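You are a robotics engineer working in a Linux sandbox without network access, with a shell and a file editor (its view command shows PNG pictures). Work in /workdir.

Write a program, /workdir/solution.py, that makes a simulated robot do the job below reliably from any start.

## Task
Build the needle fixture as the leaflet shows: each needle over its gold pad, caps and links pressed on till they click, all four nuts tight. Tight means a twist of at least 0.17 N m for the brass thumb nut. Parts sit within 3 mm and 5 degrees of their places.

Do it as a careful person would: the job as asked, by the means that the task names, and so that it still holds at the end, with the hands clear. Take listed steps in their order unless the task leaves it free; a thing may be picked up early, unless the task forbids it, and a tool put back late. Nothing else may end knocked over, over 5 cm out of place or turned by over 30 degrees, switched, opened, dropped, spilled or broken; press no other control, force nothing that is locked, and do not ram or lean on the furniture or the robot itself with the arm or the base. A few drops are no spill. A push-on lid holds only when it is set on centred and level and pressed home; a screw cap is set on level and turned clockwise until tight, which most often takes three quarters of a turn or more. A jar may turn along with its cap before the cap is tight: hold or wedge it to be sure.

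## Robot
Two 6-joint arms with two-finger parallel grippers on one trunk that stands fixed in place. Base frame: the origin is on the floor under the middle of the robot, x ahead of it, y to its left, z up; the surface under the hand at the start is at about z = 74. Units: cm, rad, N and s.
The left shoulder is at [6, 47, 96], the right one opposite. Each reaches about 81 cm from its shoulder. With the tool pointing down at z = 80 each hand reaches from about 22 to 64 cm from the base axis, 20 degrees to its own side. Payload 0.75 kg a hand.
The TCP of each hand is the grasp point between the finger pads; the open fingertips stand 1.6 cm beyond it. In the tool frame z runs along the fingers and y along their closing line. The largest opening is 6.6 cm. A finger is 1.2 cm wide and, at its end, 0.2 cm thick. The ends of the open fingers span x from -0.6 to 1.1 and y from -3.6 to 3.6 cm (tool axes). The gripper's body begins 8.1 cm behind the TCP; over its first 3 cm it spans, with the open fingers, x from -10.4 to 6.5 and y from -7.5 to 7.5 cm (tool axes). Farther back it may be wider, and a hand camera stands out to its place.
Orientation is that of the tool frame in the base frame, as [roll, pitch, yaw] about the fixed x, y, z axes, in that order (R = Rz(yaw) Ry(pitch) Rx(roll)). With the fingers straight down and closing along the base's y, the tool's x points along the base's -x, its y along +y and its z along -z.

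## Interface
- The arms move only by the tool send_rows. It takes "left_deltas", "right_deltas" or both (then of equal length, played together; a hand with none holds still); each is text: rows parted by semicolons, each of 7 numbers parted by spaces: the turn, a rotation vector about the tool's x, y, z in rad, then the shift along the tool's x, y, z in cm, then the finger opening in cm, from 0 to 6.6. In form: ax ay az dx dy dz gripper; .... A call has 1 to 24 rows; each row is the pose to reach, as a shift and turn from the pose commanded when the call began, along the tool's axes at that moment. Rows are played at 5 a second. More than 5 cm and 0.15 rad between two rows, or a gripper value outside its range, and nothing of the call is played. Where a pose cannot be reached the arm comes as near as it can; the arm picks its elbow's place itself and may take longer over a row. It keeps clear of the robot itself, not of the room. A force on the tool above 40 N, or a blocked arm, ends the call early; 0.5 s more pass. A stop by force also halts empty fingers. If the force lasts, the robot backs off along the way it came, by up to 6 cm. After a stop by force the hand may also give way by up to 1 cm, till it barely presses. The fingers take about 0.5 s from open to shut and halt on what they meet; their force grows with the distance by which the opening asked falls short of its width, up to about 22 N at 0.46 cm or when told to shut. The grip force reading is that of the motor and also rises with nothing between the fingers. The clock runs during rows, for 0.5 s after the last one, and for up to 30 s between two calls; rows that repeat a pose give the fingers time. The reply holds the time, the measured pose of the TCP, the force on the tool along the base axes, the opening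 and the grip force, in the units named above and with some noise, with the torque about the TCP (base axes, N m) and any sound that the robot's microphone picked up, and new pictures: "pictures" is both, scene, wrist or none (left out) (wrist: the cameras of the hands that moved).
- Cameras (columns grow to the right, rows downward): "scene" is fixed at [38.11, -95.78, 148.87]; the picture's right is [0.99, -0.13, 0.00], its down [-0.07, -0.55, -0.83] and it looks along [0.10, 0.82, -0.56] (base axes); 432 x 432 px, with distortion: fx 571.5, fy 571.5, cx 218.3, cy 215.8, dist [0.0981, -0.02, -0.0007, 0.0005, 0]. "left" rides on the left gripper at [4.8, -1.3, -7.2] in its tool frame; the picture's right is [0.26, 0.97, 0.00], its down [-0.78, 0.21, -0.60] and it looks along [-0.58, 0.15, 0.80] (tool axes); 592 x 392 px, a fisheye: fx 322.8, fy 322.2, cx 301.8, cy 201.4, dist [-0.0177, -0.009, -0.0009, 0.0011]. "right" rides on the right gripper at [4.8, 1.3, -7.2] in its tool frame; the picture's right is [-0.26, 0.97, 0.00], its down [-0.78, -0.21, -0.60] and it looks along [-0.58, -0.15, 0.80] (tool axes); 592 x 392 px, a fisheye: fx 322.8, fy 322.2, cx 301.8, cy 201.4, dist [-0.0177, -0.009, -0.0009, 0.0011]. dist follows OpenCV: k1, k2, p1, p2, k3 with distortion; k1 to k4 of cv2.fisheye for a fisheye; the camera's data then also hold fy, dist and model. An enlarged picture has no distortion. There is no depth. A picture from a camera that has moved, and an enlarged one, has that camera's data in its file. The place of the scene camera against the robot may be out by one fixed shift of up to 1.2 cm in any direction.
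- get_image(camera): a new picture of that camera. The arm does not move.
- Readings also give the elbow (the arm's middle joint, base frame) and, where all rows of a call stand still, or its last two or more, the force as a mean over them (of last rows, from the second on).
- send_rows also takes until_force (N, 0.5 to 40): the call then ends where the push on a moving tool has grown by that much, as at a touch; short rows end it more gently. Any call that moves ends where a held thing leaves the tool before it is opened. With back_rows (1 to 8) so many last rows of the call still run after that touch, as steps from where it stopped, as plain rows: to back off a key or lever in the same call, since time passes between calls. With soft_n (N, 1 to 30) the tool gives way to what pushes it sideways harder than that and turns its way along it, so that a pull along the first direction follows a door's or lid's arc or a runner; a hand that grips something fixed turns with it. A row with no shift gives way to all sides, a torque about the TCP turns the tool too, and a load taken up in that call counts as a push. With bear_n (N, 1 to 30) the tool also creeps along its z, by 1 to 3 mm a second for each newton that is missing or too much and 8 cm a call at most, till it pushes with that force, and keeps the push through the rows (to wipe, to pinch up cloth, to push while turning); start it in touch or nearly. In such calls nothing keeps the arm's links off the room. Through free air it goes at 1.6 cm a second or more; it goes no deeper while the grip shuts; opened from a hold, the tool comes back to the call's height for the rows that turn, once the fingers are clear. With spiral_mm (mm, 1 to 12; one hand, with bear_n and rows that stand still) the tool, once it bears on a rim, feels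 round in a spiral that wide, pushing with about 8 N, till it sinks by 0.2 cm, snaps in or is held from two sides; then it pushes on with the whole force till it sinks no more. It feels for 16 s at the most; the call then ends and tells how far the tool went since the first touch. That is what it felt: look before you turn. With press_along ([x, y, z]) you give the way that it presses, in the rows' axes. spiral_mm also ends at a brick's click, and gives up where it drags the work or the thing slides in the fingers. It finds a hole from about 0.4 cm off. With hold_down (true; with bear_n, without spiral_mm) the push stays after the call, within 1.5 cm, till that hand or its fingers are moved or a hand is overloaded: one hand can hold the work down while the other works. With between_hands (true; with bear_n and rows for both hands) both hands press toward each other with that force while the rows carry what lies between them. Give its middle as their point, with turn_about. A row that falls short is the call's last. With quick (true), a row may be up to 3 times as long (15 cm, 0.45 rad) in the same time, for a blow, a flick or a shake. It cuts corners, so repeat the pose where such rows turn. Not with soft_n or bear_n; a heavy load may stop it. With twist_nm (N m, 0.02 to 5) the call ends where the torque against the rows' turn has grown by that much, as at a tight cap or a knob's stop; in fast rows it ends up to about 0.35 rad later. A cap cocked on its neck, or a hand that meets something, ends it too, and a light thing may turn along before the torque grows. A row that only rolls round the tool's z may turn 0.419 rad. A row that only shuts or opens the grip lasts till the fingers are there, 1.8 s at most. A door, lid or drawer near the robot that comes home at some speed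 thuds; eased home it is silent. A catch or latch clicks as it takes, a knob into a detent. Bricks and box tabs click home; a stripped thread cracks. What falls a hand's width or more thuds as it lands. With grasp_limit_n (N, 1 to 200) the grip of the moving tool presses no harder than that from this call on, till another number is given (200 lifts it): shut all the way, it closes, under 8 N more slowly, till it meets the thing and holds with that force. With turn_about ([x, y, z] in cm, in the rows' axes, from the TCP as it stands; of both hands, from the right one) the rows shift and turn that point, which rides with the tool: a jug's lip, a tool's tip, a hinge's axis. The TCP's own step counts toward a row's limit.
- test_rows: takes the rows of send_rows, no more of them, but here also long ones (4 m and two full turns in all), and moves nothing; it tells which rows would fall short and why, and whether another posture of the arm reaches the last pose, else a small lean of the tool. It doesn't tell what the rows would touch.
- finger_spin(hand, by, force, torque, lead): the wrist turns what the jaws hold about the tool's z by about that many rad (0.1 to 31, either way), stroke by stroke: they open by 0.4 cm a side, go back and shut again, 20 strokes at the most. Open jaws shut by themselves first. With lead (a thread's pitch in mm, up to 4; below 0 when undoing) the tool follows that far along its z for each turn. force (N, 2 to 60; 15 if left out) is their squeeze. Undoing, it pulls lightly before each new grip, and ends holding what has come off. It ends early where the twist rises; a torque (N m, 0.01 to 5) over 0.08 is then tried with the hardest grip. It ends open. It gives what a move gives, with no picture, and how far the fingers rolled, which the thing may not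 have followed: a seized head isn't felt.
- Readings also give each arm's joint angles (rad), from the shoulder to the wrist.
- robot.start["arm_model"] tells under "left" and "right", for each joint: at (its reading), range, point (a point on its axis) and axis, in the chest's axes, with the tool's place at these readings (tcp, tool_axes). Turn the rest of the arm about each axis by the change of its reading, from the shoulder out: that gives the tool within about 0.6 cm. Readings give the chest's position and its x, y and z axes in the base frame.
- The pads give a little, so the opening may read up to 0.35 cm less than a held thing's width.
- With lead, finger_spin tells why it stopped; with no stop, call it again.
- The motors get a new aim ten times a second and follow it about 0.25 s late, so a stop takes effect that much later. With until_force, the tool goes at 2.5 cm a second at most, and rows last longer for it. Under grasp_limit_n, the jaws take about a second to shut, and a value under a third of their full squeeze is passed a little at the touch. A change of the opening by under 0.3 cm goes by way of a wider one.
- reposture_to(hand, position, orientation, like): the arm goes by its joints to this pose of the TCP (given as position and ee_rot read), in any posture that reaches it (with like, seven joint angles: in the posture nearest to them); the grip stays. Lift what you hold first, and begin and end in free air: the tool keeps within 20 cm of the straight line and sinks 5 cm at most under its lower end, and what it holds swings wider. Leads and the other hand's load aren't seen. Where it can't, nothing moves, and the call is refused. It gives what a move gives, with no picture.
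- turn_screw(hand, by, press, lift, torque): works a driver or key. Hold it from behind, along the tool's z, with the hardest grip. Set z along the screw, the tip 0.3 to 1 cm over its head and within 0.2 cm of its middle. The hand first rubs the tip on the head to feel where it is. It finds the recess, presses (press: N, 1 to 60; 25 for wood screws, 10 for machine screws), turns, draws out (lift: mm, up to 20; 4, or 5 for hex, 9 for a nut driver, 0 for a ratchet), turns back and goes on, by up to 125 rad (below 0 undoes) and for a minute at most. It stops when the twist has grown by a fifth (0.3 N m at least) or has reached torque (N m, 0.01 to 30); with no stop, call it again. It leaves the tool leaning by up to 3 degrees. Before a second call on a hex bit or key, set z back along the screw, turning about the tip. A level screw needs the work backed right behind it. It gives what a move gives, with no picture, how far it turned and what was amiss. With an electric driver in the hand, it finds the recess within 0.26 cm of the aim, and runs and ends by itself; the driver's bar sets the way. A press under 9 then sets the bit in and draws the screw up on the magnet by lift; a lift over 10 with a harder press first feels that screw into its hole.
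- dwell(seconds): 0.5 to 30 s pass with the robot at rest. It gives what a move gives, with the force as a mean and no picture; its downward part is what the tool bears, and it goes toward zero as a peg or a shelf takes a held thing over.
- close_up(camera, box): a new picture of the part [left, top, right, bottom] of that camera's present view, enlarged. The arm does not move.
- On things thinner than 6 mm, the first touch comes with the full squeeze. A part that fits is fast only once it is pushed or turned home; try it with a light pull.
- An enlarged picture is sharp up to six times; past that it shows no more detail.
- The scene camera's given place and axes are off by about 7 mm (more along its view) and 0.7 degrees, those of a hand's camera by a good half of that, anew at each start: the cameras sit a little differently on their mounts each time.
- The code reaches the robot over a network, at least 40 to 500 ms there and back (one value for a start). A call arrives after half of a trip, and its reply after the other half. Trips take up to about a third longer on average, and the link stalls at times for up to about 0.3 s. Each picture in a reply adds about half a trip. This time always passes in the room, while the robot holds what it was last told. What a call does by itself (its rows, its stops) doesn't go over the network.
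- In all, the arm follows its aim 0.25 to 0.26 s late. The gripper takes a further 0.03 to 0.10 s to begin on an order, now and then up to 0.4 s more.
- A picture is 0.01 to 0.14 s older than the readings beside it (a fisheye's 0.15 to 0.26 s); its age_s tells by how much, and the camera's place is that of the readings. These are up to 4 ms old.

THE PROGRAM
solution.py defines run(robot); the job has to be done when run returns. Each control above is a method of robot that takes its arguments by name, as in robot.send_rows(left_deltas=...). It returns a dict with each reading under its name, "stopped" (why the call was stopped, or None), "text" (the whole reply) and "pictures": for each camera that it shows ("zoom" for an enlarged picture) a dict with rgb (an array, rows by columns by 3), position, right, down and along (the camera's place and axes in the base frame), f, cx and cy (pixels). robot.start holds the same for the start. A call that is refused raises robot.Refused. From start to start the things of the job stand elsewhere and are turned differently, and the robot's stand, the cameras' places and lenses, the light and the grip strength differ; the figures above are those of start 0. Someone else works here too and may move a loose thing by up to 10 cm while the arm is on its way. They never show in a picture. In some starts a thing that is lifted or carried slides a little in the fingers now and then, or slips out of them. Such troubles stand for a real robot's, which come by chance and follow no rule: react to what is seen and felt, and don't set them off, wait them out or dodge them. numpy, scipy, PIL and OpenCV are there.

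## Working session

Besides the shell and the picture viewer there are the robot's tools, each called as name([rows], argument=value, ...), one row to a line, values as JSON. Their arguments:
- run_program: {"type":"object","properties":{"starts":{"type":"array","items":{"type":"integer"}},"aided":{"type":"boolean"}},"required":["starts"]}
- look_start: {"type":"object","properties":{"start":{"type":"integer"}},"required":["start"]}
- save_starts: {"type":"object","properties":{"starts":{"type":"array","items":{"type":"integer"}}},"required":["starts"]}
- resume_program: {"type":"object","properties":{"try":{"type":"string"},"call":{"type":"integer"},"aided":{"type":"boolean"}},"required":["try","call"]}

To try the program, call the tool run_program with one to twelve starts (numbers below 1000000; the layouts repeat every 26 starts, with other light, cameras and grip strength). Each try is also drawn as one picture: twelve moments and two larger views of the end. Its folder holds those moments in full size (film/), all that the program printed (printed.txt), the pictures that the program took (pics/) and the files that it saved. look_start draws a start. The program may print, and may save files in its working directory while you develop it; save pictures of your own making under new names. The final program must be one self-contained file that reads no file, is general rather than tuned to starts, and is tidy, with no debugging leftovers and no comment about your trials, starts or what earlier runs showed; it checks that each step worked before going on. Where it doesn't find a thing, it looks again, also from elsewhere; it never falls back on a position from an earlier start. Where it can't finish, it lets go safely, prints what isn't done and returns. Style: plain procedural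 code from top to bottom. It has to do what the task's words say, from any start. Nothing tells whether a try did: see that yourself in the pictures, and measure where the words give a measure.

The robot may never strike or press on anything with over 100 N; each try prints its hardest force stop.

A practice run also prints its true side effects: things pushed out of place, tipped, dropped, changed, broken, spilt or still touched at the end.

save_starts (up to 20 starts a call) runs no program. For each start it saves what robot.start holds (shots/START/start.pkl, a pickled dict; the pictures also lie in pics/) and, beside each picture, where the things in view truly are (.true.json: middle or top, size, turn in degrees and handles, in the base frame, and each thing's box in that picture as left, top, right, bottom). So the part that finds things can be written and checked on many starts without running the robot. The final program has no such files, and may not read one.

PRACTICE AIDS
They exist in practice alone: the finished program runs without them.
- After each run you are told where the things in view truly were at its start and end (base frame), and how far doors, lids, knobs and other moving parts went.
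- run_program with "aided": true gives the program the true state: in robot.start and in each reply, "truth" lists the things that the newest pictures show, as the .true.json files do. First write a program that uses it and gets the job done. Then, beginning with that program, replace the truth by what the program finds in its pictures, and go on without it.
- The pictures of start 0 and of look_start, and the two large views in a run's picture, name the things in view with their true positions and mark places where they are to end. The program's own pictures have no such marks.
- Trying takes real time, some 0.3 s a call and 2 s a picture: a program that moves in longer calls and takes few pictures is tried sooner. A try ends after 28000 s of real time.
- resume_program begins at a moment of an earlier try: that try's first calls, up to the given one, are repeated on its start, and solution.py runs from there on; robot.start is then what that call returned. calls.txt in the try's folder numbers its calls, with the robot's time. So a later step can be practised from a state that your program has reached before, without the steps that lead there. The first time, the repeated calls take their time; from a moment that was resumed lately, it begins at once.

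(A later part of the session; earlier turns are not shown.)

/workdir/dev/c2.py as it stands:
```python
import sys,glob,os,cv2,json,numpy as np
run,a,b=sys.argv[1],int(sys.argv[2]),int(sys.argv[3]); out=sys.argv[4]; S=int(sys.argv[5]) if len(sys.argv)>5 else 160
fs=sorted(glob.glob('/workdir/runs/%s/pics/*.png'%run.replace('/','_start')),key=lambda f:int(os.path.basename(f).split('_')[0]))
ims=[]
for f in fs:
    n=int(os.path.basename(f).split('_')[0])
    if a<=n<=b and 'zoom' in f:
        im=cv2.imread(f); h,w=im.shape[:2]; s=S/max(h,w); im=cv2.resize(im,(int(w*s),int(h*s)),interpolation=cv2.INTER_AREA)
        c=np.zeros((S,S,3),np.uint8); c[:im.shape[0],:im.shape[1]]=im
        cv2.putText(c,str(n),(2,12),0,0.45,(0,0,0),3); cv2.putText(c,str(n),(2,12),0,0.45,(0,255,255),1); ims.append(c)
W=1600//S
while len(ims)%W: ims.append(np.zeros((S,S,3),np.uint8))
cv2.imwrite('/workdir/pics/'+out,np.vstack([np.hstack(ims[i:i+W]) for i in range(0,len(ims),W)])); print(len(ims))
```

View /workdir/pics/a.png

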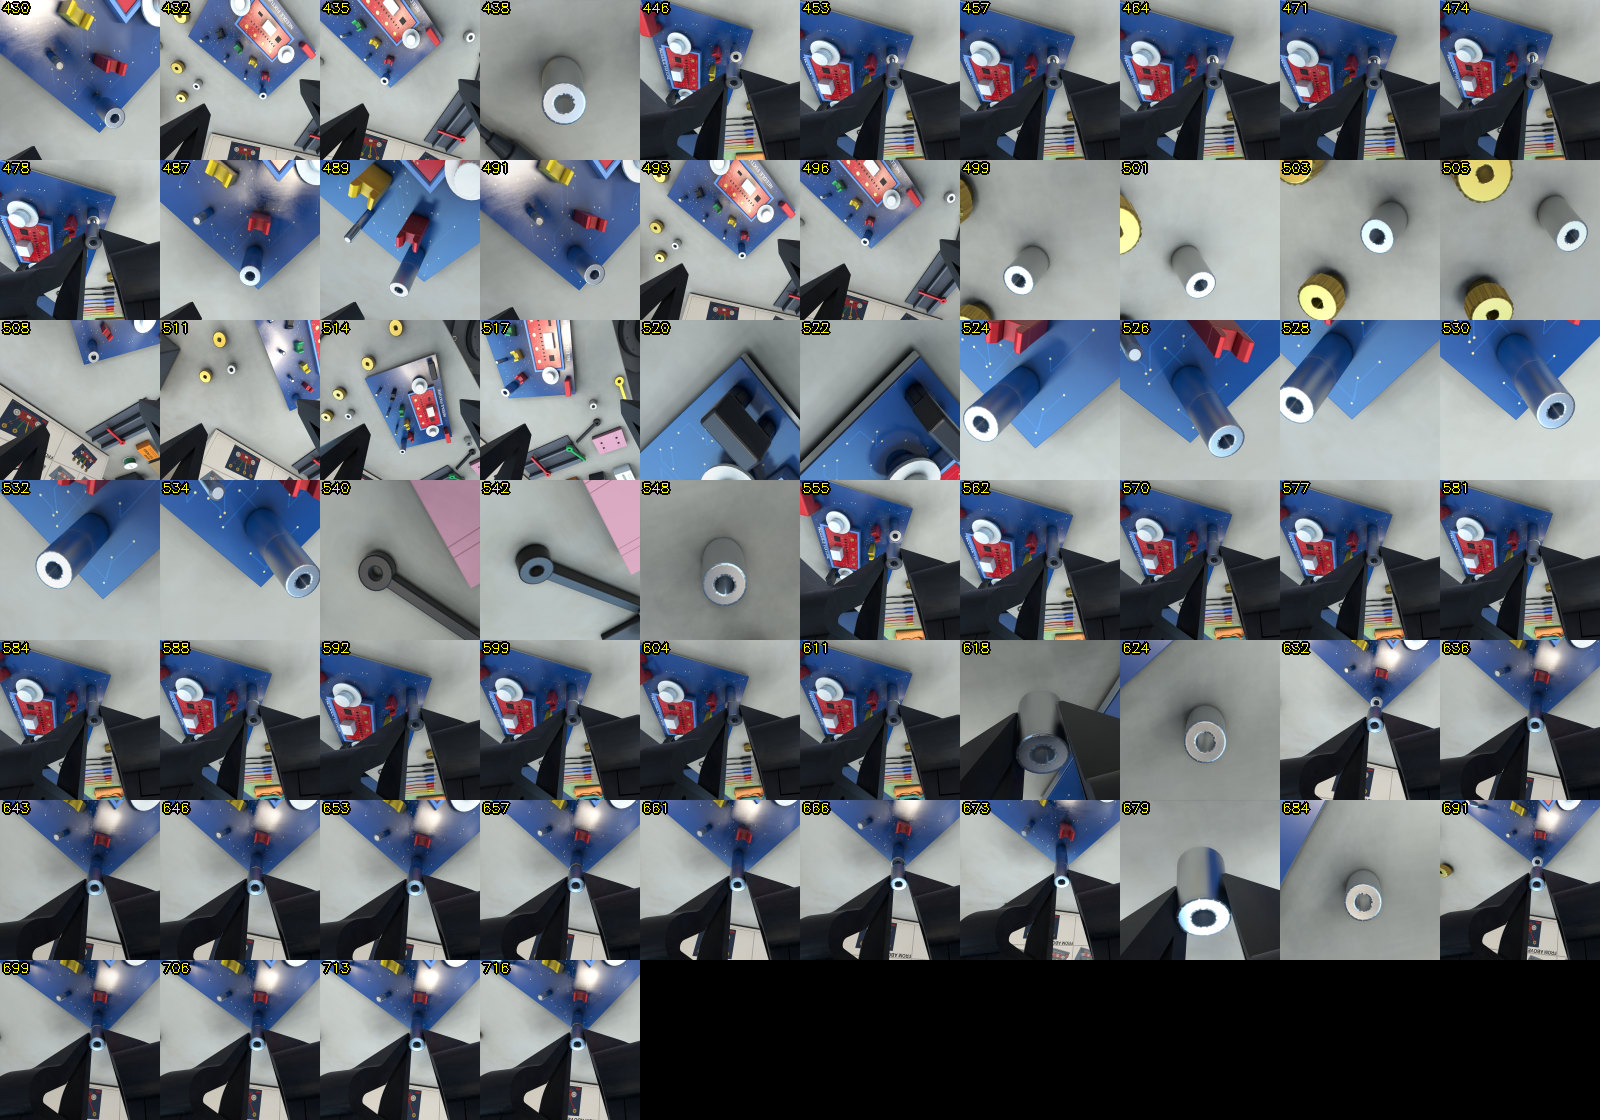

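View /workdir/pics/b.png

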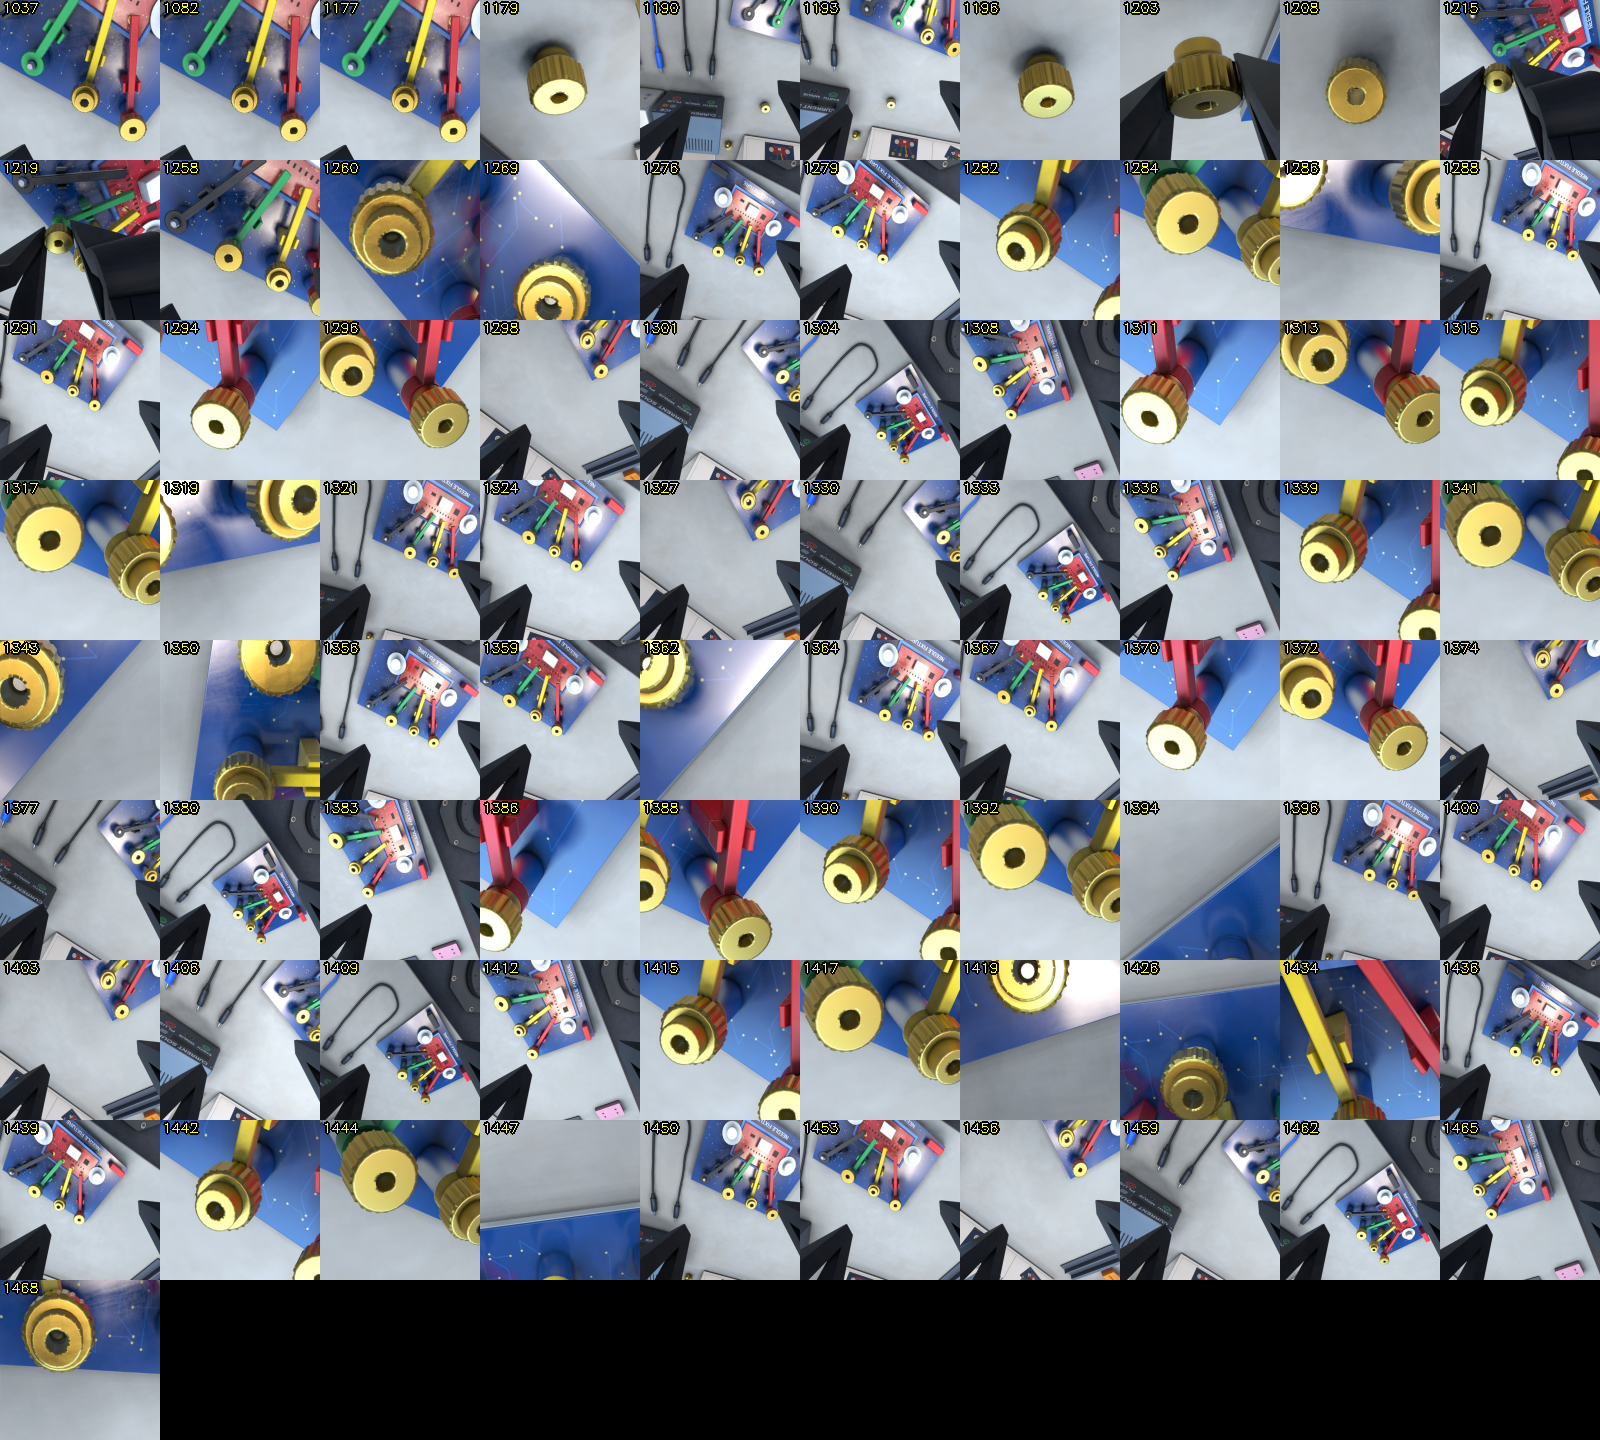

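```bash
cd /workdir/dev; python3 c2.py 032/107 385 447 a.png 260; python3 c2.py 032/128 860 1040 b.png 200;  python3 c2.py 032/113 860 1080 c.png 160
```

```text
18
16
50
```

View /workdir/pics/a.png

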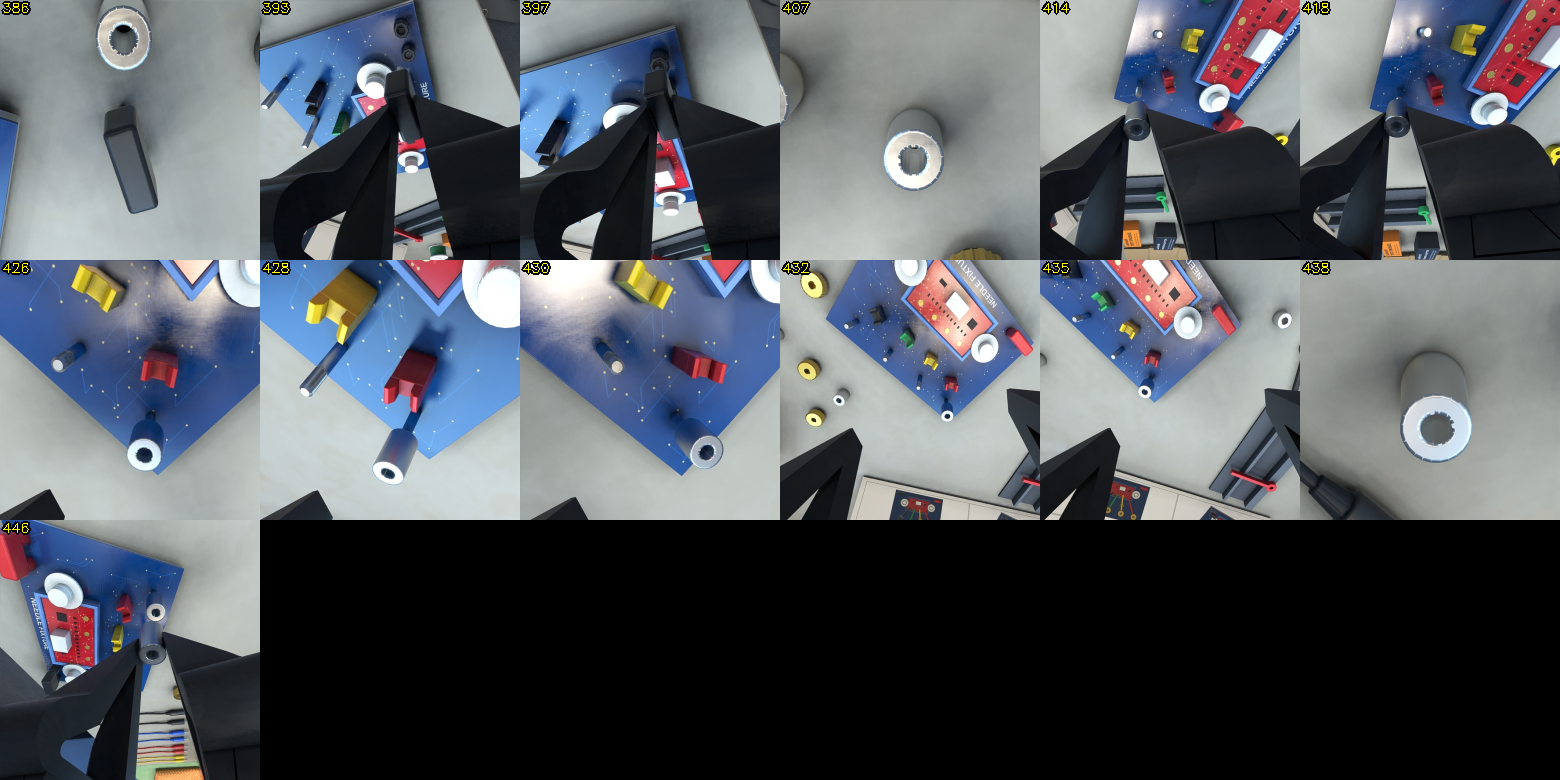

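View /workdir/pics/b.png

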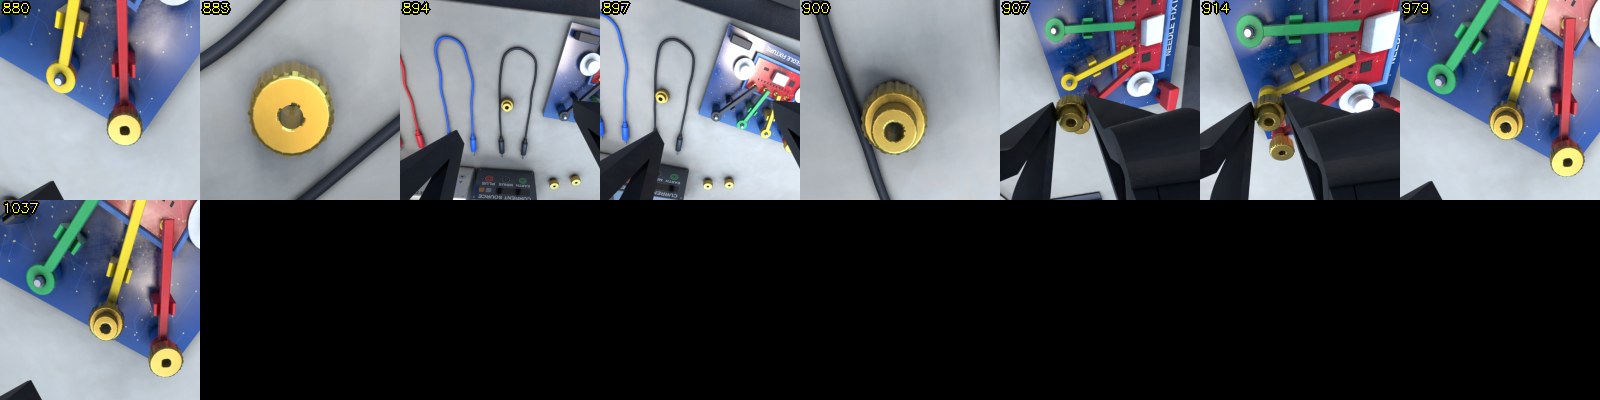

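View /workdir/pics/c.png

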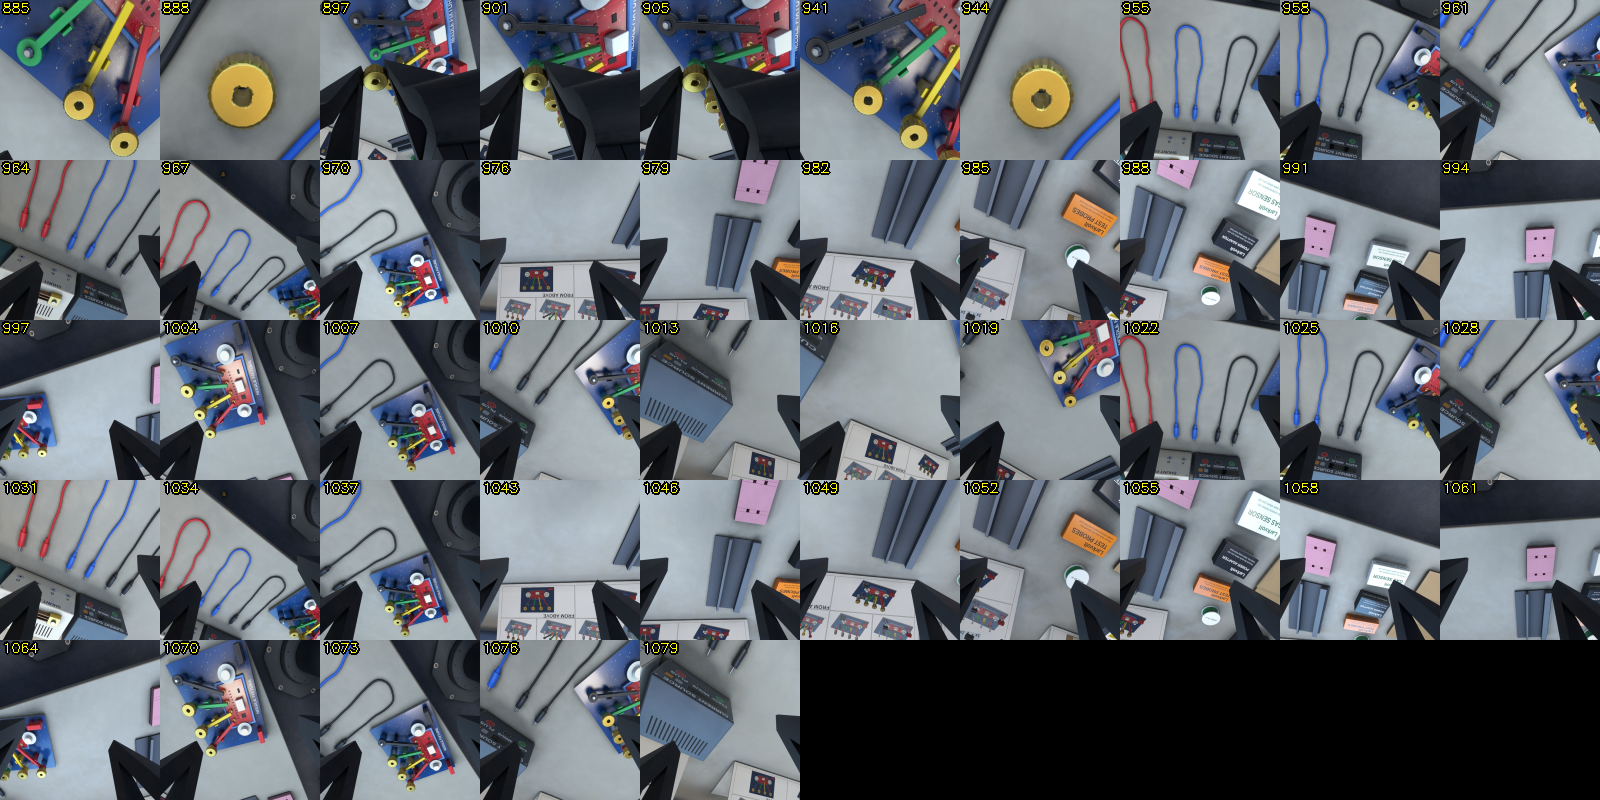

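```bash
cd /workdir; grep -v '#D$' src/50_shapes.py; sed -n 1,36p src/03_parts.py
```

```text
# ---------------------------------------------------------------- shapes

def circle(x, y, z, radius):
    angle = np.linspace(0, 2 * np.pi, int(np.clip(radius * 40, 4, 48)), endpoint=False)
    return np.c_[x + radius * np.cos(angle), y + radius * np.sin(angle), z + 0 * angle,
                 -np.sin(angle), np.cos(angle), 0 * angle]


def rectangle(x, y, z, half_x, half_y):
    corners = [(x + i * half_x, y + j * half_y, z) for i, j in ((1, 1), (-1, 1), (-1, -1), (1, -1), (1, 1))]
    return np.concatenate([line(a, b, 0.25, 0.1) for a, b in zip(corners, corners[1:])])


@cache
def outline(mark):
    return circle(*mark) if len(mark) == 4 else rectangle(*mark)


def solid_edges(solid, eye):
    x, y, bottom, top, *size = solid
    if len(size) == 1:
        toward = np.arctan2(eye[1] - y, eye[0] - x)
        spread = np.arccos(min(1.0, size[0] / (np.hypot(eye[0] - x, eye[1] - y) + 1e-9)))
        posts = [(x + size[0] * np.cos(a), y + size[0] * np.sin(a)) for a in (toward + spread, toward - spread)]
    else:
        posts = [(x + i * size[0], y + j * size[1]) for i in (-1, 1) for j in (-1, 1)]
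    side_on = np.hypot(eye[0] - x, eye[1] - y) / np.linalg.norm(eye - [x, y, top])
    edges = [line((*post, bottom), (*post, top), 0.15 / side_on, 0.1)
             for post in posts if (top - bottom) * side_on > 0.3]
    return np.concatenate(edges + [outline((x, y, z, *size)) for z in (top, bottom)])


def hidden(points, eye, solids, grow=-0.02):
    """Which points lie behind or in one of the solids, seen from eye."""
    way = eye - points
    way[np.abs(way) < 1e-9] = 1e-9
    out = np.zeros(len(points), bool)
    for x, y, bottom, top, *size in solids:
        at = points - [x, y, (bottom + top) / 2]
        half = np.array([size[0], size[-1], (top - bottom) / 2]) + grow
        ends = np.array([(-half - at) / way, (half - at) / way])
        enter, leave = ends.min(axis=0).max(axis=1), ends.max(axis=0).min(axis=1)
        if len(size) == 1:
            a, b = (way[:, :2] ** 2).sum(axis=1), (way[:, :2] * at[:, :2]).sum(axis=1)
            root = np.sqrt(np.maximum(b * b - a * ((at[:, :2] ** 2).sum(axis=1) - half[0] ** 2), 0))
            enter, leave = np.maximum(enter, (-b - root) / a), np.minimum(leave, (-b + root) / a)
        out |= np.maximum(enter, 0) < leave
    return out


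def edges_from(shape, pose, eye):
    """Points with directions on those edges of a shape at pose that can be seen from eye."""
    eye = apply(inv(pose), eye)
    edges = np.concatenate([solid_edges(solid, eye) for solid in shape["solids"]]
                           + [outline(mark) for mark in shape["marks"]])
    edges = edges[~hidden(edges[:, :3], eye, shape["solids"])]
    return np.c_[apply(pose, edges[:, :3]), edges[:, 3:] @ pose[:3, :3].T]


@cache
def filling(solid, share, spacing):
    """Points that fill the inner share of a solid."""
    x, y, bottom, top, *size = solid
    half = np.array([size[0], size[-1], (top - bottom) / 2]) * share
    points = np.stack(np.meshgrid(*[np.linspace(-h, h, int(2 * h / spacing) + 2) for h in half]), axis=3).reshape(-1, 3)
    if len(size) == 1:
        points[:, :2] *= np.minimum(1, half[0] / (np.linalg.norm(points[:, :2], axis=1, keepdims=True) + 1e-9))
    return points + [x, y, (bottom + top) / 2]


def body_of(shape, spacing=0.4):
    return np.concatenate([filling(solid, 1.0, spacing) for solid in shape["solids"]])


def core_of(shape):
    """Points that show in the shape's own colour from any side."""
    bulky = [solid for solid in shape["solids"] if solid[-1] > 0.25]
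    return np.concatenate([filling(solid, 0.7, 1.0) for solid in bulky])


def middle_of(shape):
    body = body_of(shape, 20.0)
    return (body.min(axis=0) + body.max(axis=0)) / 2


def radius_of(shape):
    return np.linalg.norm(body_of(shape) - middle_of(shape), axis=1).max()


def lengthwise(pose, edges):
    return edges[np.abs(edges[:, 3:] @ pose[:3, 0]) > 0.999]


def run_on(shape, pose, edges):
    """The shape's lengthwise edges drawn on past its ends, where none should show."""
    axis, ends = pose[:3, 0], body_of(shape)[:, 0]
    moved = np.concatenate([lengthwise(pose, edges) + np.r_[way * 0.4 * np.ptp(ends) * axis, 0, 0, 0]
                            for way in (-1, 1)])
    along = (moved[:, :3] - pose[:3, 3]) @ axis
    return moved[((along < ends.min() - 0.3) | (along > ends.max() + 0.3)) & (shape["period"] > 0)]


def resting(shape, rest):
    """The shape's pose as it lies on or over the table, its middle over the origin."""
    T = frame(R=rot([0, rest[1], 0]) @ rot([rest[0], 0, 0]))
    middle = apply(T, middle_of(shape))
    return shifted(T, [-middle[0], -middle[1], TABLE + rest[2] - apply(T, body_of(shape))[:, 2].min()])


# ---------------------------------------------------------------- a shape's place in pictures

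def likeness(image, colour):
    """From 1 where the picture has that colour to 0 where it clearly has not.

    Black is judged against what is round it, and any colour may be paler where the picture is overexposed.
    """
    red, green, blue = np.log(image.astype(np.float32) + 10).transpose(2, 0, 1)
    bright = np.maximum(np.maximum(red, green), blue)
    if colour == "black":
        bright -= max(0.0, np.percentile(bright, 70) - 5.0)
    values, paler = (red - green, blue - green, bright), np.interp(bright, [5.4, 5.53], [1.0, 0.4])
    off = sum(np.abs(np.clip(value, np.minimum(low, low * paler), np.maximum(high, high * paler)) - value)
              for value, (low, high) in zip(values, COLOURS[colour]))
    return np.clip(1 - off / 0.12, 0, 1)


def edge_field(image):
    """Each pixel's edge as a vector at twice its angle, of a length that saturates at 1."""
    level = np.sqrt(cv2.GaussianBlur(image.astype(np.float32), (0, 0), 0.6) + 20)
    du, dv = cv2.Sobel(level, -1, 1, 0), cv2.Sobel(level, -1, 0, 1)
    field = np.dstack([(du * du - dv * dv).sum(axis=2), 2 * (du * dv).sum(axis=2)])
    strength = np.linalg.norm(field, axis=2, keepdims=True)
    return field / (strength + (1.0 + 2.0 * np.sqrt(np.percentile(strength, 30))) ** 2)


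def doubled(directions):
    """What edge_field shows along lines that run in these directions."""
    angle = 2 * np.arctan2(directions[:, 1], directions[:, 0])
    return -np.c_[np.cos(angle), np.sin(angle)]


def balanced(expected):
    """Weights that add up to 1 and keep edges of one direction from outvoting the rest."""
    weights = np.exp(6 * (expected @ expected.T - 1)).sum(axis=1) ** -0.7
    return weights / weights.sum()


def evidence(view, colour):
    """Edges and colour in one picture, blank where fingers are."""
    layers = np.dstack([edge_field(view["rgb"]), likeness(view["rgb"], colour) - 0.5])
    return (layers * (view["clear"] > 0.008)[..., None]).astype(np.float32)


def spot(view, shape, rest, centre, radius):
    """Likely poses of a shape that rests so, within radius of centre, each with a score."""
    pose = resting(shape, rest)
    edges = edges_from(shape, pose, np.array([0.01, 0.01, 1000.0]))
    blanks = run_on(shape, pose, edges)
    scale = np.clip(32 / radius_of(shape), 5, 8)
    half = int(radius_of(shape) * scale) + 2
    low = np.asarray(centre)[:2] - radius - half / scale
    _, pixels = from_above(view, low, low + 2 * (radius + half / scale), np.median(edges[:, 2]), scale)
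    shrink = np.median(np.linalg.norm(np.diff(pixels[::8], axis=1), axis=2))
    flat = {"rgb": sample(softened(view, 0.4 * shrink), pixels), "clear": sample(view["clear"], pixels)}
    layers = cv2.GaussianBlur(evidence(flat, shape["colour"]), (0, 0), 0.7)
    rows, columns = np.nonzero(layers[half:-half, half:-half, 2] > 0.2)
    if len(rows) < 12:
        return []
    first = np.maximum([rows.min() - half, columns.min() - half], 0)
    layers = layers[first[0]:rows.max() + 3 * half, first[1]:columns.max() + 3 * half]
    size = [fft.next_fast_len(n, real=True) for n in layers.shape[:2]]
    spectrum = fft.rfft2(layers.transpose(2, 0, 1), size)
    period = shape["period"] if rest[0] % np.pi == 0 and rest[1] % np.pi == 0 else 2 * np.pi
    score = np.zeros(np.subtract(layers.shape[:2], 2 * half), np.float32)
    turn = score.copy()
    core, weights = apply(pose, core_of(shape)), balanced(doubled(edges[:, 3:]))
    for yaw in np.linspace(0, period, int(period * radius_of(shape) * scale / 2.2) + 1, endpoint=False):
        R, kernel = rot_z(yaw), np.zeros((2 * half + 1, 2 * half + 1, 3), np.float32)
        expected = np.c_[doubled((edges[:, 3:] @ R.T)[:, 1::-1]), np.zeros(len(edges))]
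        for points, values in ((edges[:, :3], expected * weights[:, None]), (core, np.array([0, 0, 0.3 / len(core)]))):
            i, j = half - np.round((points @ R.T)[:, :2] * scale).astype(int).T
            np.add.at(kernel, (i, j), values)
        match = fft.irfft2((spectrum * fft.rfft2(kernel.transpose(2, 0, 1), size)).sum(axis=0), size)
        match = match[2 * half:len(layers), 2 * half:layers.shape[1]]
        turn[match > score] = yaw
        score = np.maximum(score, match)
    found = []
    for i, j in np.argwhere((score == cv2.dilate(score, np.ones((7, 7)))) & (score > 0.38)):
        R = rot_z(turn[i, j])
        spots = ((blanks[:, :3] @ R.T)[:, :2] * scale + [i + half, j + half])[:, ::-1]
        found.append((score[i, j] - running_on(layers, spots, (blanks[:, 3:] @ R.T)[:, 1::-1]),
                      flat_frame(*(low + (first + [i, j] + half) / scale), 0, turn[i, j]) @ pose))
    return found


def running_on(layers, pixels, directions):
    """The penalty for edges of the shape's colour that show along these blank lines."""
    if not len(pixels):
        return 0.0
    seen = sample(layers, pixels[None])[0]
    coloured = np.clip(0.25 + 2.5 * (seen[:, 2] > -0.2).mean(), 0, 1)
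    return 0.5 * coloured * max(0.0, (seen[:, :2] * doubled(directions)).sum(axis=1).mean())


def pixel_motion(view, points, centre):
    """Pixels of points, and how they move with a shift and a turn about centre."""
    pixels = project(view, points)
    by_shift = np.stack([project(view, points + 1e-3 * e) - pixels for e in np.eye(3)], axis=2) / 1e-3
    return pixels, np.concatenate([by_shift, np.cross((points - centre)[:, None], by_shift)], axis=2)


def nudged(pose, centre, step):
    R = rot(step[3:])
    return frame(centre + R @ (pose[:3, 3] - centre) + step[:3], R @ pose[:3, :3])


def agreement(cut, layers, shape, pose, steps):
    """How well edges and colour agree with the shape at each of some steps away from pose."""
    centre = apply(pose, middle_of(shape))
    edges = edges_from(shape, pose, cut["frame"][:3, 3])
    pixels, motion = pixel_motion(cut, np.r_[edges[:, :3], apply(pose, core_of(shape))], centre)
    count = len(edges)
    expected = doubled((motion[:count, :, :3] @ edges[:, 3:, None])[..., 0])
    seen = sample(layers, pixels + (steps @ motion.reshape(-1, 6).T).reshape(len(steps), -1, 2))
    clear = shown(cut, pixels, 0.008)
    weights = balanced(expected)
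    return ((seen[:, :count, :2] * expected).sum(axis=2) @ weights / max(clear[:count] @ weights, cut["least"]),
            seen[:, count:, 2].sum(axis=1) / max(clear[count:].sum(), 0.4 * (len(pixels) - count)) + 0.5)


def hunt(cuts, shape, pose, spread, blurs=(3.0, 3.0, 2.0, 1.2, 1.2, 0.6), count=250):
    """A random search that closes in on the pose that agrees best; spread may be a matrix."""
    root = np.diag(spread) if np.ndim(spread) == 1 else spread
    for blur in blurs:
        steps = RANDOM.normal(size=(count, len(root))) @ root
        steps[0] = 0
        score = 0
        for cut in cuts:
            if blur not in cut:
                cut[blur] = cv2.GaussianBlur(cut["layers"], (0, 0), blur)
            edges, colour = agreement(cut, cut[blur], shape, pose, steps)
            score = score + edges + 0.25 * colour
        best = steps[np.argsort(-score)[:count // 14]]
        step = best[:count // 40].mean(axis=0)
        pose = nudged(pose, apply(pose, middle_of(shape)), step)
        root = np.linalg.qr(np.r_[(best - step) / np.sqrt(len(best)), 0.3 * root], mode="r")
    return pose


def fit(cuts, shape, pose, prior, spread, reaches=(5, 3, 2, 2)):
    """Lays the shape's edges on those of the pictures, within spread of the pose prior; spread may be a matrix."""
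    middle, root = middle_of(shape), np.diag(spread) if np.ndim(spread) == 1 else spread
    for reach in reaches:
        centre = apply(pose, middle)
        off = np.r_[centre - apply(prior, middle), rot_vector(pose[:3, :3] @ prior[:3, :3].T)] @ np.linalg.pinv(root)
        rows, gaps = [], []
        for cut in cuts:
            edges = edges_from(shape, pose, cut["frame"][:3, 3])
            found_at, across, found = find_edges(cut, edges, reach)
            pixels, motion = pixel_motion(cut, edges[:, :3], centre)
            found &= shown(cut, pixels, 0.008)
            rows.append((across[:, None] @ motion)[found, 0] @ root.T)
            gaps.append(((found_at - pixels) * across).sum(axis=1)[found])
        rows, gaps, step = np.concatenate(rows), np.concatenate(gaps), np.zeros(len(root))
        for _ in range(4):
            weight = 2.0 / np.sqrt((1 + ((gaps - rows @ step) / (reach / 4)) ** 2) * (1 + len(gaps) / len(cuts)))
            step = np.linalg.lstsq(np.r_[rows * weight[:, None], np.eye(len(root))],
                                   np.r_[gaps * weight, -off], rcond=None)[0]
        pose = nudged(pose, centre, step @ root)
    return pose


def cuts_around(views, shape, pose, extra, scale):
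    cuts = [cut_out(view, apply(pose, middle_of(shape)), radius_of(shape) + extra, scale) for view in views]
    return [dict(cut, layers=evidence(cut, shape["colour"])) for cut in cuts]


def rate(cuts, shape, pose):
    """The share of the shape's edges, and of its colour, that the pictures show."""
    return np.mean([agreement(cut, cut["layers"], shape, pose, np.zeros((1, 6))) for cut in cuts], axis=0)[:, 0]


def traced(view, edges):
    """The pixels of edges, and their directions there."""
    pixels = project(view, edges[:, :3])
    return pixels, project(view, edges[:, :3] + 0.01 * edges[:, 3:]) - pixels


def gleam(view, shape, pose):
    """What an arm's needle, seen from the side, adds to its merit: a thin line, bright against anything dark."""
    foot = np.array([shape["solids"][2][0], 0, 0])
    way = apply(inv(pose), view["frame"][:3, 3]) - foot
    side = np.cross(way, [0, 0, 1]) / np.linalg.norm(way)
    across, down = np.mgrid[-0.5:0.51:0.05, 0.3:1.01:0.1][..., None]
    pixels = project(view, apply(pose, (foot + across * side - down * [0, 0, 1]).reshape(-1, 3)))
    if np.linalg.norm(side) < 0.85 or not shown(view, pixels).all():
        return 0.0
    level = np.log(sample(view["rgb"], pixels[None])[0] + 10.0).mean(axis=1).reshape(len(across), -1)
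    steps = np.array([level[5:-5] - level[:-10], level[5:-5] - level[10:]])
    bright, dark = [np.median((sign * steps).min(axis=0), axis=1).max() for sign in (1, -1)]
    return np.interp(max(bright, min(dark, 0.2)), [0.0, 0.1, 0.27, 0.8], [-0.12, 0.0, 0.0, 0.18])


def merit_of(views, kind, pose):
    """How sure it is that a part lies at pose: its edges and colour show, end where it ends, and it is borne."""
    shape = SHAPES[kind]
    cuts = cuts_around(views, shape, pose, 0.8 * radius_of(shape), np.clip(100 / radius_of(shape), 18, 30))
    shares = np.array([rate([cut], shape, pose) for cut in cuts])
    merit = shares[:, 0].mean() - 0.8 * max(0.0, 0.5 - shares[:, 1].max())
    for cut in cuts:
        edges = edges_from(shape, pose, cut["frame"][:3, 3])
        merit -= running_on(cut["layers"], *traced(cut, run_on(shape, pose, edges))) / len(cuts)
        if "arm" in kind:
            pixels, directions = traced(cut, lengthwise(pose, edges))
            bar = (sample(cut["layers"], pixels[None])[0, :, :2] * doubled(directions)).sum()
            bar /= max(1, shown(cut, pixels, 0.008).sum())
            merit += (0.4 * min(0.15, bar - 0.6) + gleam(cut, shape, pose)) / len(cuts)
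    lowest = apply(pose, body_of(shape))[:, 2].min() - TABLE
    steep = abs(pose[2, 0]) - 0.72 if "arm" in kind else 0.0
    return merit - 0.2 * max(0.0, -0.5 - lowest, lowest - 5.5, 5 * steep)


def rolled(pose, angle):
    """A needle arm's pose turned about its bar."""
    return pose @ frame((0, 0, 0.44), rot([angle, 0, 0])) @ frame((0, 0, -0.44))


def wrong_way_up(view, shape, pose):
    """Whether the view shows a needle on an arm's upper face, or none on its lower face."""
    root = shape["solids"][2][0]
    way = apply(inv(pose), view["frame"][:3, 3]) - [root, 0, 0.44]
    x, y = np.mgrid[-1.3:0.11:0.05, -0.12:0.13:0.04].reshape(2, -1)
    pixels = project(view, apply(pose, np.c_[root + x, y, np.full(x.size, 0.44 + 0.42 * np.sign(way[2]))]))
    if abs(way[2]) < 0.7 * np.linalg.norm(way) or not shown(view, pixels).all():
        return False
    level = np.log(sample(softened(view, 0.04 * view["f"] / np.linalg.norm(way)), pixels[None])[0] + 10.0)
    blotch = np.percentile(np.abs(level - np.median(level, axis=0)).max(axis=1)[x > -0.15], 70)
    return blotch > 0.2 if way[2] > 0 else blotch < 0.1


def best_of(cuts, shape, poses):
    return max(poses, key=lambda pose: rate(cuts, shape, pose) @ [1, 0.3])


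def make_out(views, kind, guesses, slack, depth=0.0, tilt=0.0):
    """The pose of a part that agrees best with the views, from some guesses."""
    shape = SHAPES[kind]
    scale = np.clip(75 / radius_of(shape), 14, 28)
    cuts = cuts_around(views, shape, guesses[0], 2.5 * slack + depth + 1.0, scale)
    turn = 0.08 if shape["period"] or lean_of(guesses[0]) > 0.3 else 0.0
    search = np.array([slack, slack, depth, tilt, tilt, turn])
    rough = best_of(cuts, shape, [hunt(cuts, shape, guess, search) for guess in guesses])
    cuts = cuts_around(views, shape, rough, 0.4, 1.6 * scale)
    return fit(cuts, shape, rough, guesses[0], search * [10, 10, 2, 2, 2, 5] + [0, 0, 0.07, 0.003, 0.003, 0])


def make_out_askew(views, kind, guess):
    """The same for a part that is tilted any way from the guess."""
    shape = SHAPES[kind]
    middle, body, most = apply(guess, middle_of(shape)), body_of(shape), min(0.8, 1.6 / radius_of(shape))
    starts = [nudged(guess, middle, share * most * np.array([0, 0, 0, np.cos(way), np.sin(way), 0]))
              for share in (0.4, 1.0) for way in np.arange(8) * np.pi / 4]
    starts = [raised(start, apply(guess, body)[:, 2].min() - apply(start, body)[:, 2].min()) for start in starts]
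    search, scale = np.repeat([0.35, 0.25 * most], 3), np.clip(45 / radius_of(shape), 10, 20)
    cuts = cuts_around(views, shape, guess, 2.5, scale)
    rough = best_of(cuts, shape, [hunt(cuts, shape, start, search, (3.0, 3.0, 2.0, 1.2, 0.6)) for start in starts])
    cuts = cuts_around(views, shape, rough, 1.0, 2 * scale)
    rough = best_of(cuts, shape, [hunt(cuts, shape, rough, search / 2) for _ in range(2)])
    return fit(cuts, shape, rough, rough, 2 * search)


def make_out_arm(views, kind, guess, rolls):
    """The same for a needle arm, which may lie at any height and slant and on any side."""
    shape = SHAPES[kind]
    middle = apply(guess, middle_of(shape))
    back = (views[0]["frame"][:3, 3] - middle) / (views[0]["frame"][2, 3] - middle[2])
    cuts = cuts_around(views, shape, guess, 3.0, 11)
    search = np.r_[np.diag([0.3, 0.3, 0.1, 0.2, 0.2, 0.08]), [np.r_[0.5 * back, 0, 0, 0]]]
    flipped = nudged(guess, middle, np.array([0, 0, 0, 0, 0, np.pi]))
    starts = [shifted(pose, height * back) for pose in (guess, flipped) for height in (0.0, 1.0)]
    rough = best_of(cuts, shape, [hunt(cuts, shape, start, search) for start in starts])
    cuts = cuts_around(views, shape, rough, 2.0, 22)
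    starts = [rolled(rough, angle) for angle in np.linspace(0, 2 * np.pi, rolls, endpoint=False)]
    starts += [shifted(rolled(guess, angle), height * back) for height in (-0.5, 0.0, 0.5)
               for angle in np.linspace(0, 2 * np.pi, min(rolls, 2), endpoint=False)]
    poses = []
    for start in starts:
        search = np.r_[np.diag([0.12, 0.12, 0.05, 0.03, 0.03, 0.02]), [np.r_[0.15 * back, 0, 0, 0]],
                       [np.r_[0, 0, 0, 0.25 * start[:3, 0]]]]
        pose = hunt(cuts, shape, start, search, (3.0, 2.0, 1.2, 0.6))
        poses.append(fit(cuts, shape, pose, pose, np.array([1, 1, 1, 0.3, 0.3, 0.3])))
    doubts = [0.08 * sum(wrong_way_up(cut, shape, pose) for cut in cuts) - 0.02 * pose[2, 2] for pose in poses]
    return poses[np.argmax([rate(cuts, shape, pose) @ [1, 0.3] for pose in poses] - np.array(doubts))]

# The parts.  A solid is (x, y, bottom, top, radius) or (x, y, bottom, top, half along x, half along y);
# a mark is an outline on one: (x, y, z, radius) or (x, y, z, half along x, half along y).
# "period" is the turn about z after which a part looks the same; "rests" are (roll, pitch, height) as it may lie.
QUARTER = np.pi / 2
SHAPES = {
    "nest": {"colour": "blue", "count": 1, "period": np.pi, "rests": [(0, 0, 0)],
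             "solids": [(0, 0, 0, 1.24, 4.75, 2.83), (5.6, 0, 0, 1.24, 0.935), (-5.6, 0, 0, 1.24, 0.935)],
             "marks": [(0, 0, 1.24, 4.35, 2.5), (5.6, 0, 1.24, 0.33), (-5.6, 0, 1.24, 0.33)]},
    "board": {"colour": "red", "count": 1, "period": 2 * np.pi, "rests": [(0, 0, 0)],
              "solids": [(0, 0, 0, 0.16, 4.3, 2.39), (0, -0.9, 0.16, 1.64, 1.09, 0.735)],
              "marks": [(x, 1.6, 0.17, 0.295) for x in (-3, -1, 1, 3)]},
    "cap": {"colour": "white", "count": 2, "period": 0, "rests": [(0, 0, 0), (0, 2.04, 0), (0, np.pi, 0)],
            "solids": [(0, 0, 0, 0.25, 1.6), (0, 0, 0.25, 1.68, 0.785)], "marks": []},
    "pillar": {"colour": "steel", "count": 4, "period": 0, "rests": [(0, 0, 0), (0, QUARTER, 0)],
               "solids": [(0, 0, 0.07, 2.33, 0.79), (0, 0, 0, 2.4, 0.72)],
               "marks": [(0, 0, 2.4, 0.37), (0, 0, 0, 0.37)]},
    "nut": {"colour": "brass", "count": 4, "period": 0, "rests": [(0, 0, 0), (0, QUARTER, 0), (0, np.pi, 0)],
            "solids": [(0, 0, 0.82, 1.85, 1.19), (0, 0, 0, 0.82, 0.82)],
            "marks": [(0, 0, 1.93, 1.07), (0, 0, 1.93, 0.335), (0, 0, 0, 0.335)]},
}
for COLOUR in ("red", "black"):
    SHAPES[COLOUR + " link"] = {
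        "colour": COLOUR, "count": 1, "period": np.pi,
        "rests": [(0, 0, 0), (QUARTER, 0, 0), (np.pi, 0, 0), (0, QUARTER, 0)],
        "solids": [(0, 0, 1.2, 2.95, 1.45, 0.53), (0.95, 0, 0, 1.18, 0.15), (-0.95, 0, 0, 1.18, 0.15)],
        "marks": [(0, 0, 3.05, 1.33, 0.39)]}
for COLOUR, LENGTH in (("red", 8.1), ("yellow", 7.02), ("green", 7.02), ("black", 8.1)):
    SHAPES[COLOUR + " arm"] = {
        "colour": COLOUR, "count": 1, "period": 2 * np.pi,
        "rests": [(0, -0.16, 0), (0, 0, 0.9), (QUARTER, 0.07, 0), (0, -0.55, 0)],
        "solids": [(0, 0, 0, 0.89, 0.895), ((LENGTH + 0.85) / 2, 0, 0.02, 0.86, (LENGTH - 0.85) / 2, 0.285),
                   (LENGTH - 0.28, 0, -1.19, 0.02, 0.09)],
        "marks": [(0, 0, 0.89, 0.34), (0, 0, 0, 0.34)]}
# Ranges of log(red / green), log(blue / green) and log(brightness) for each colour.
COLOURS = {
```

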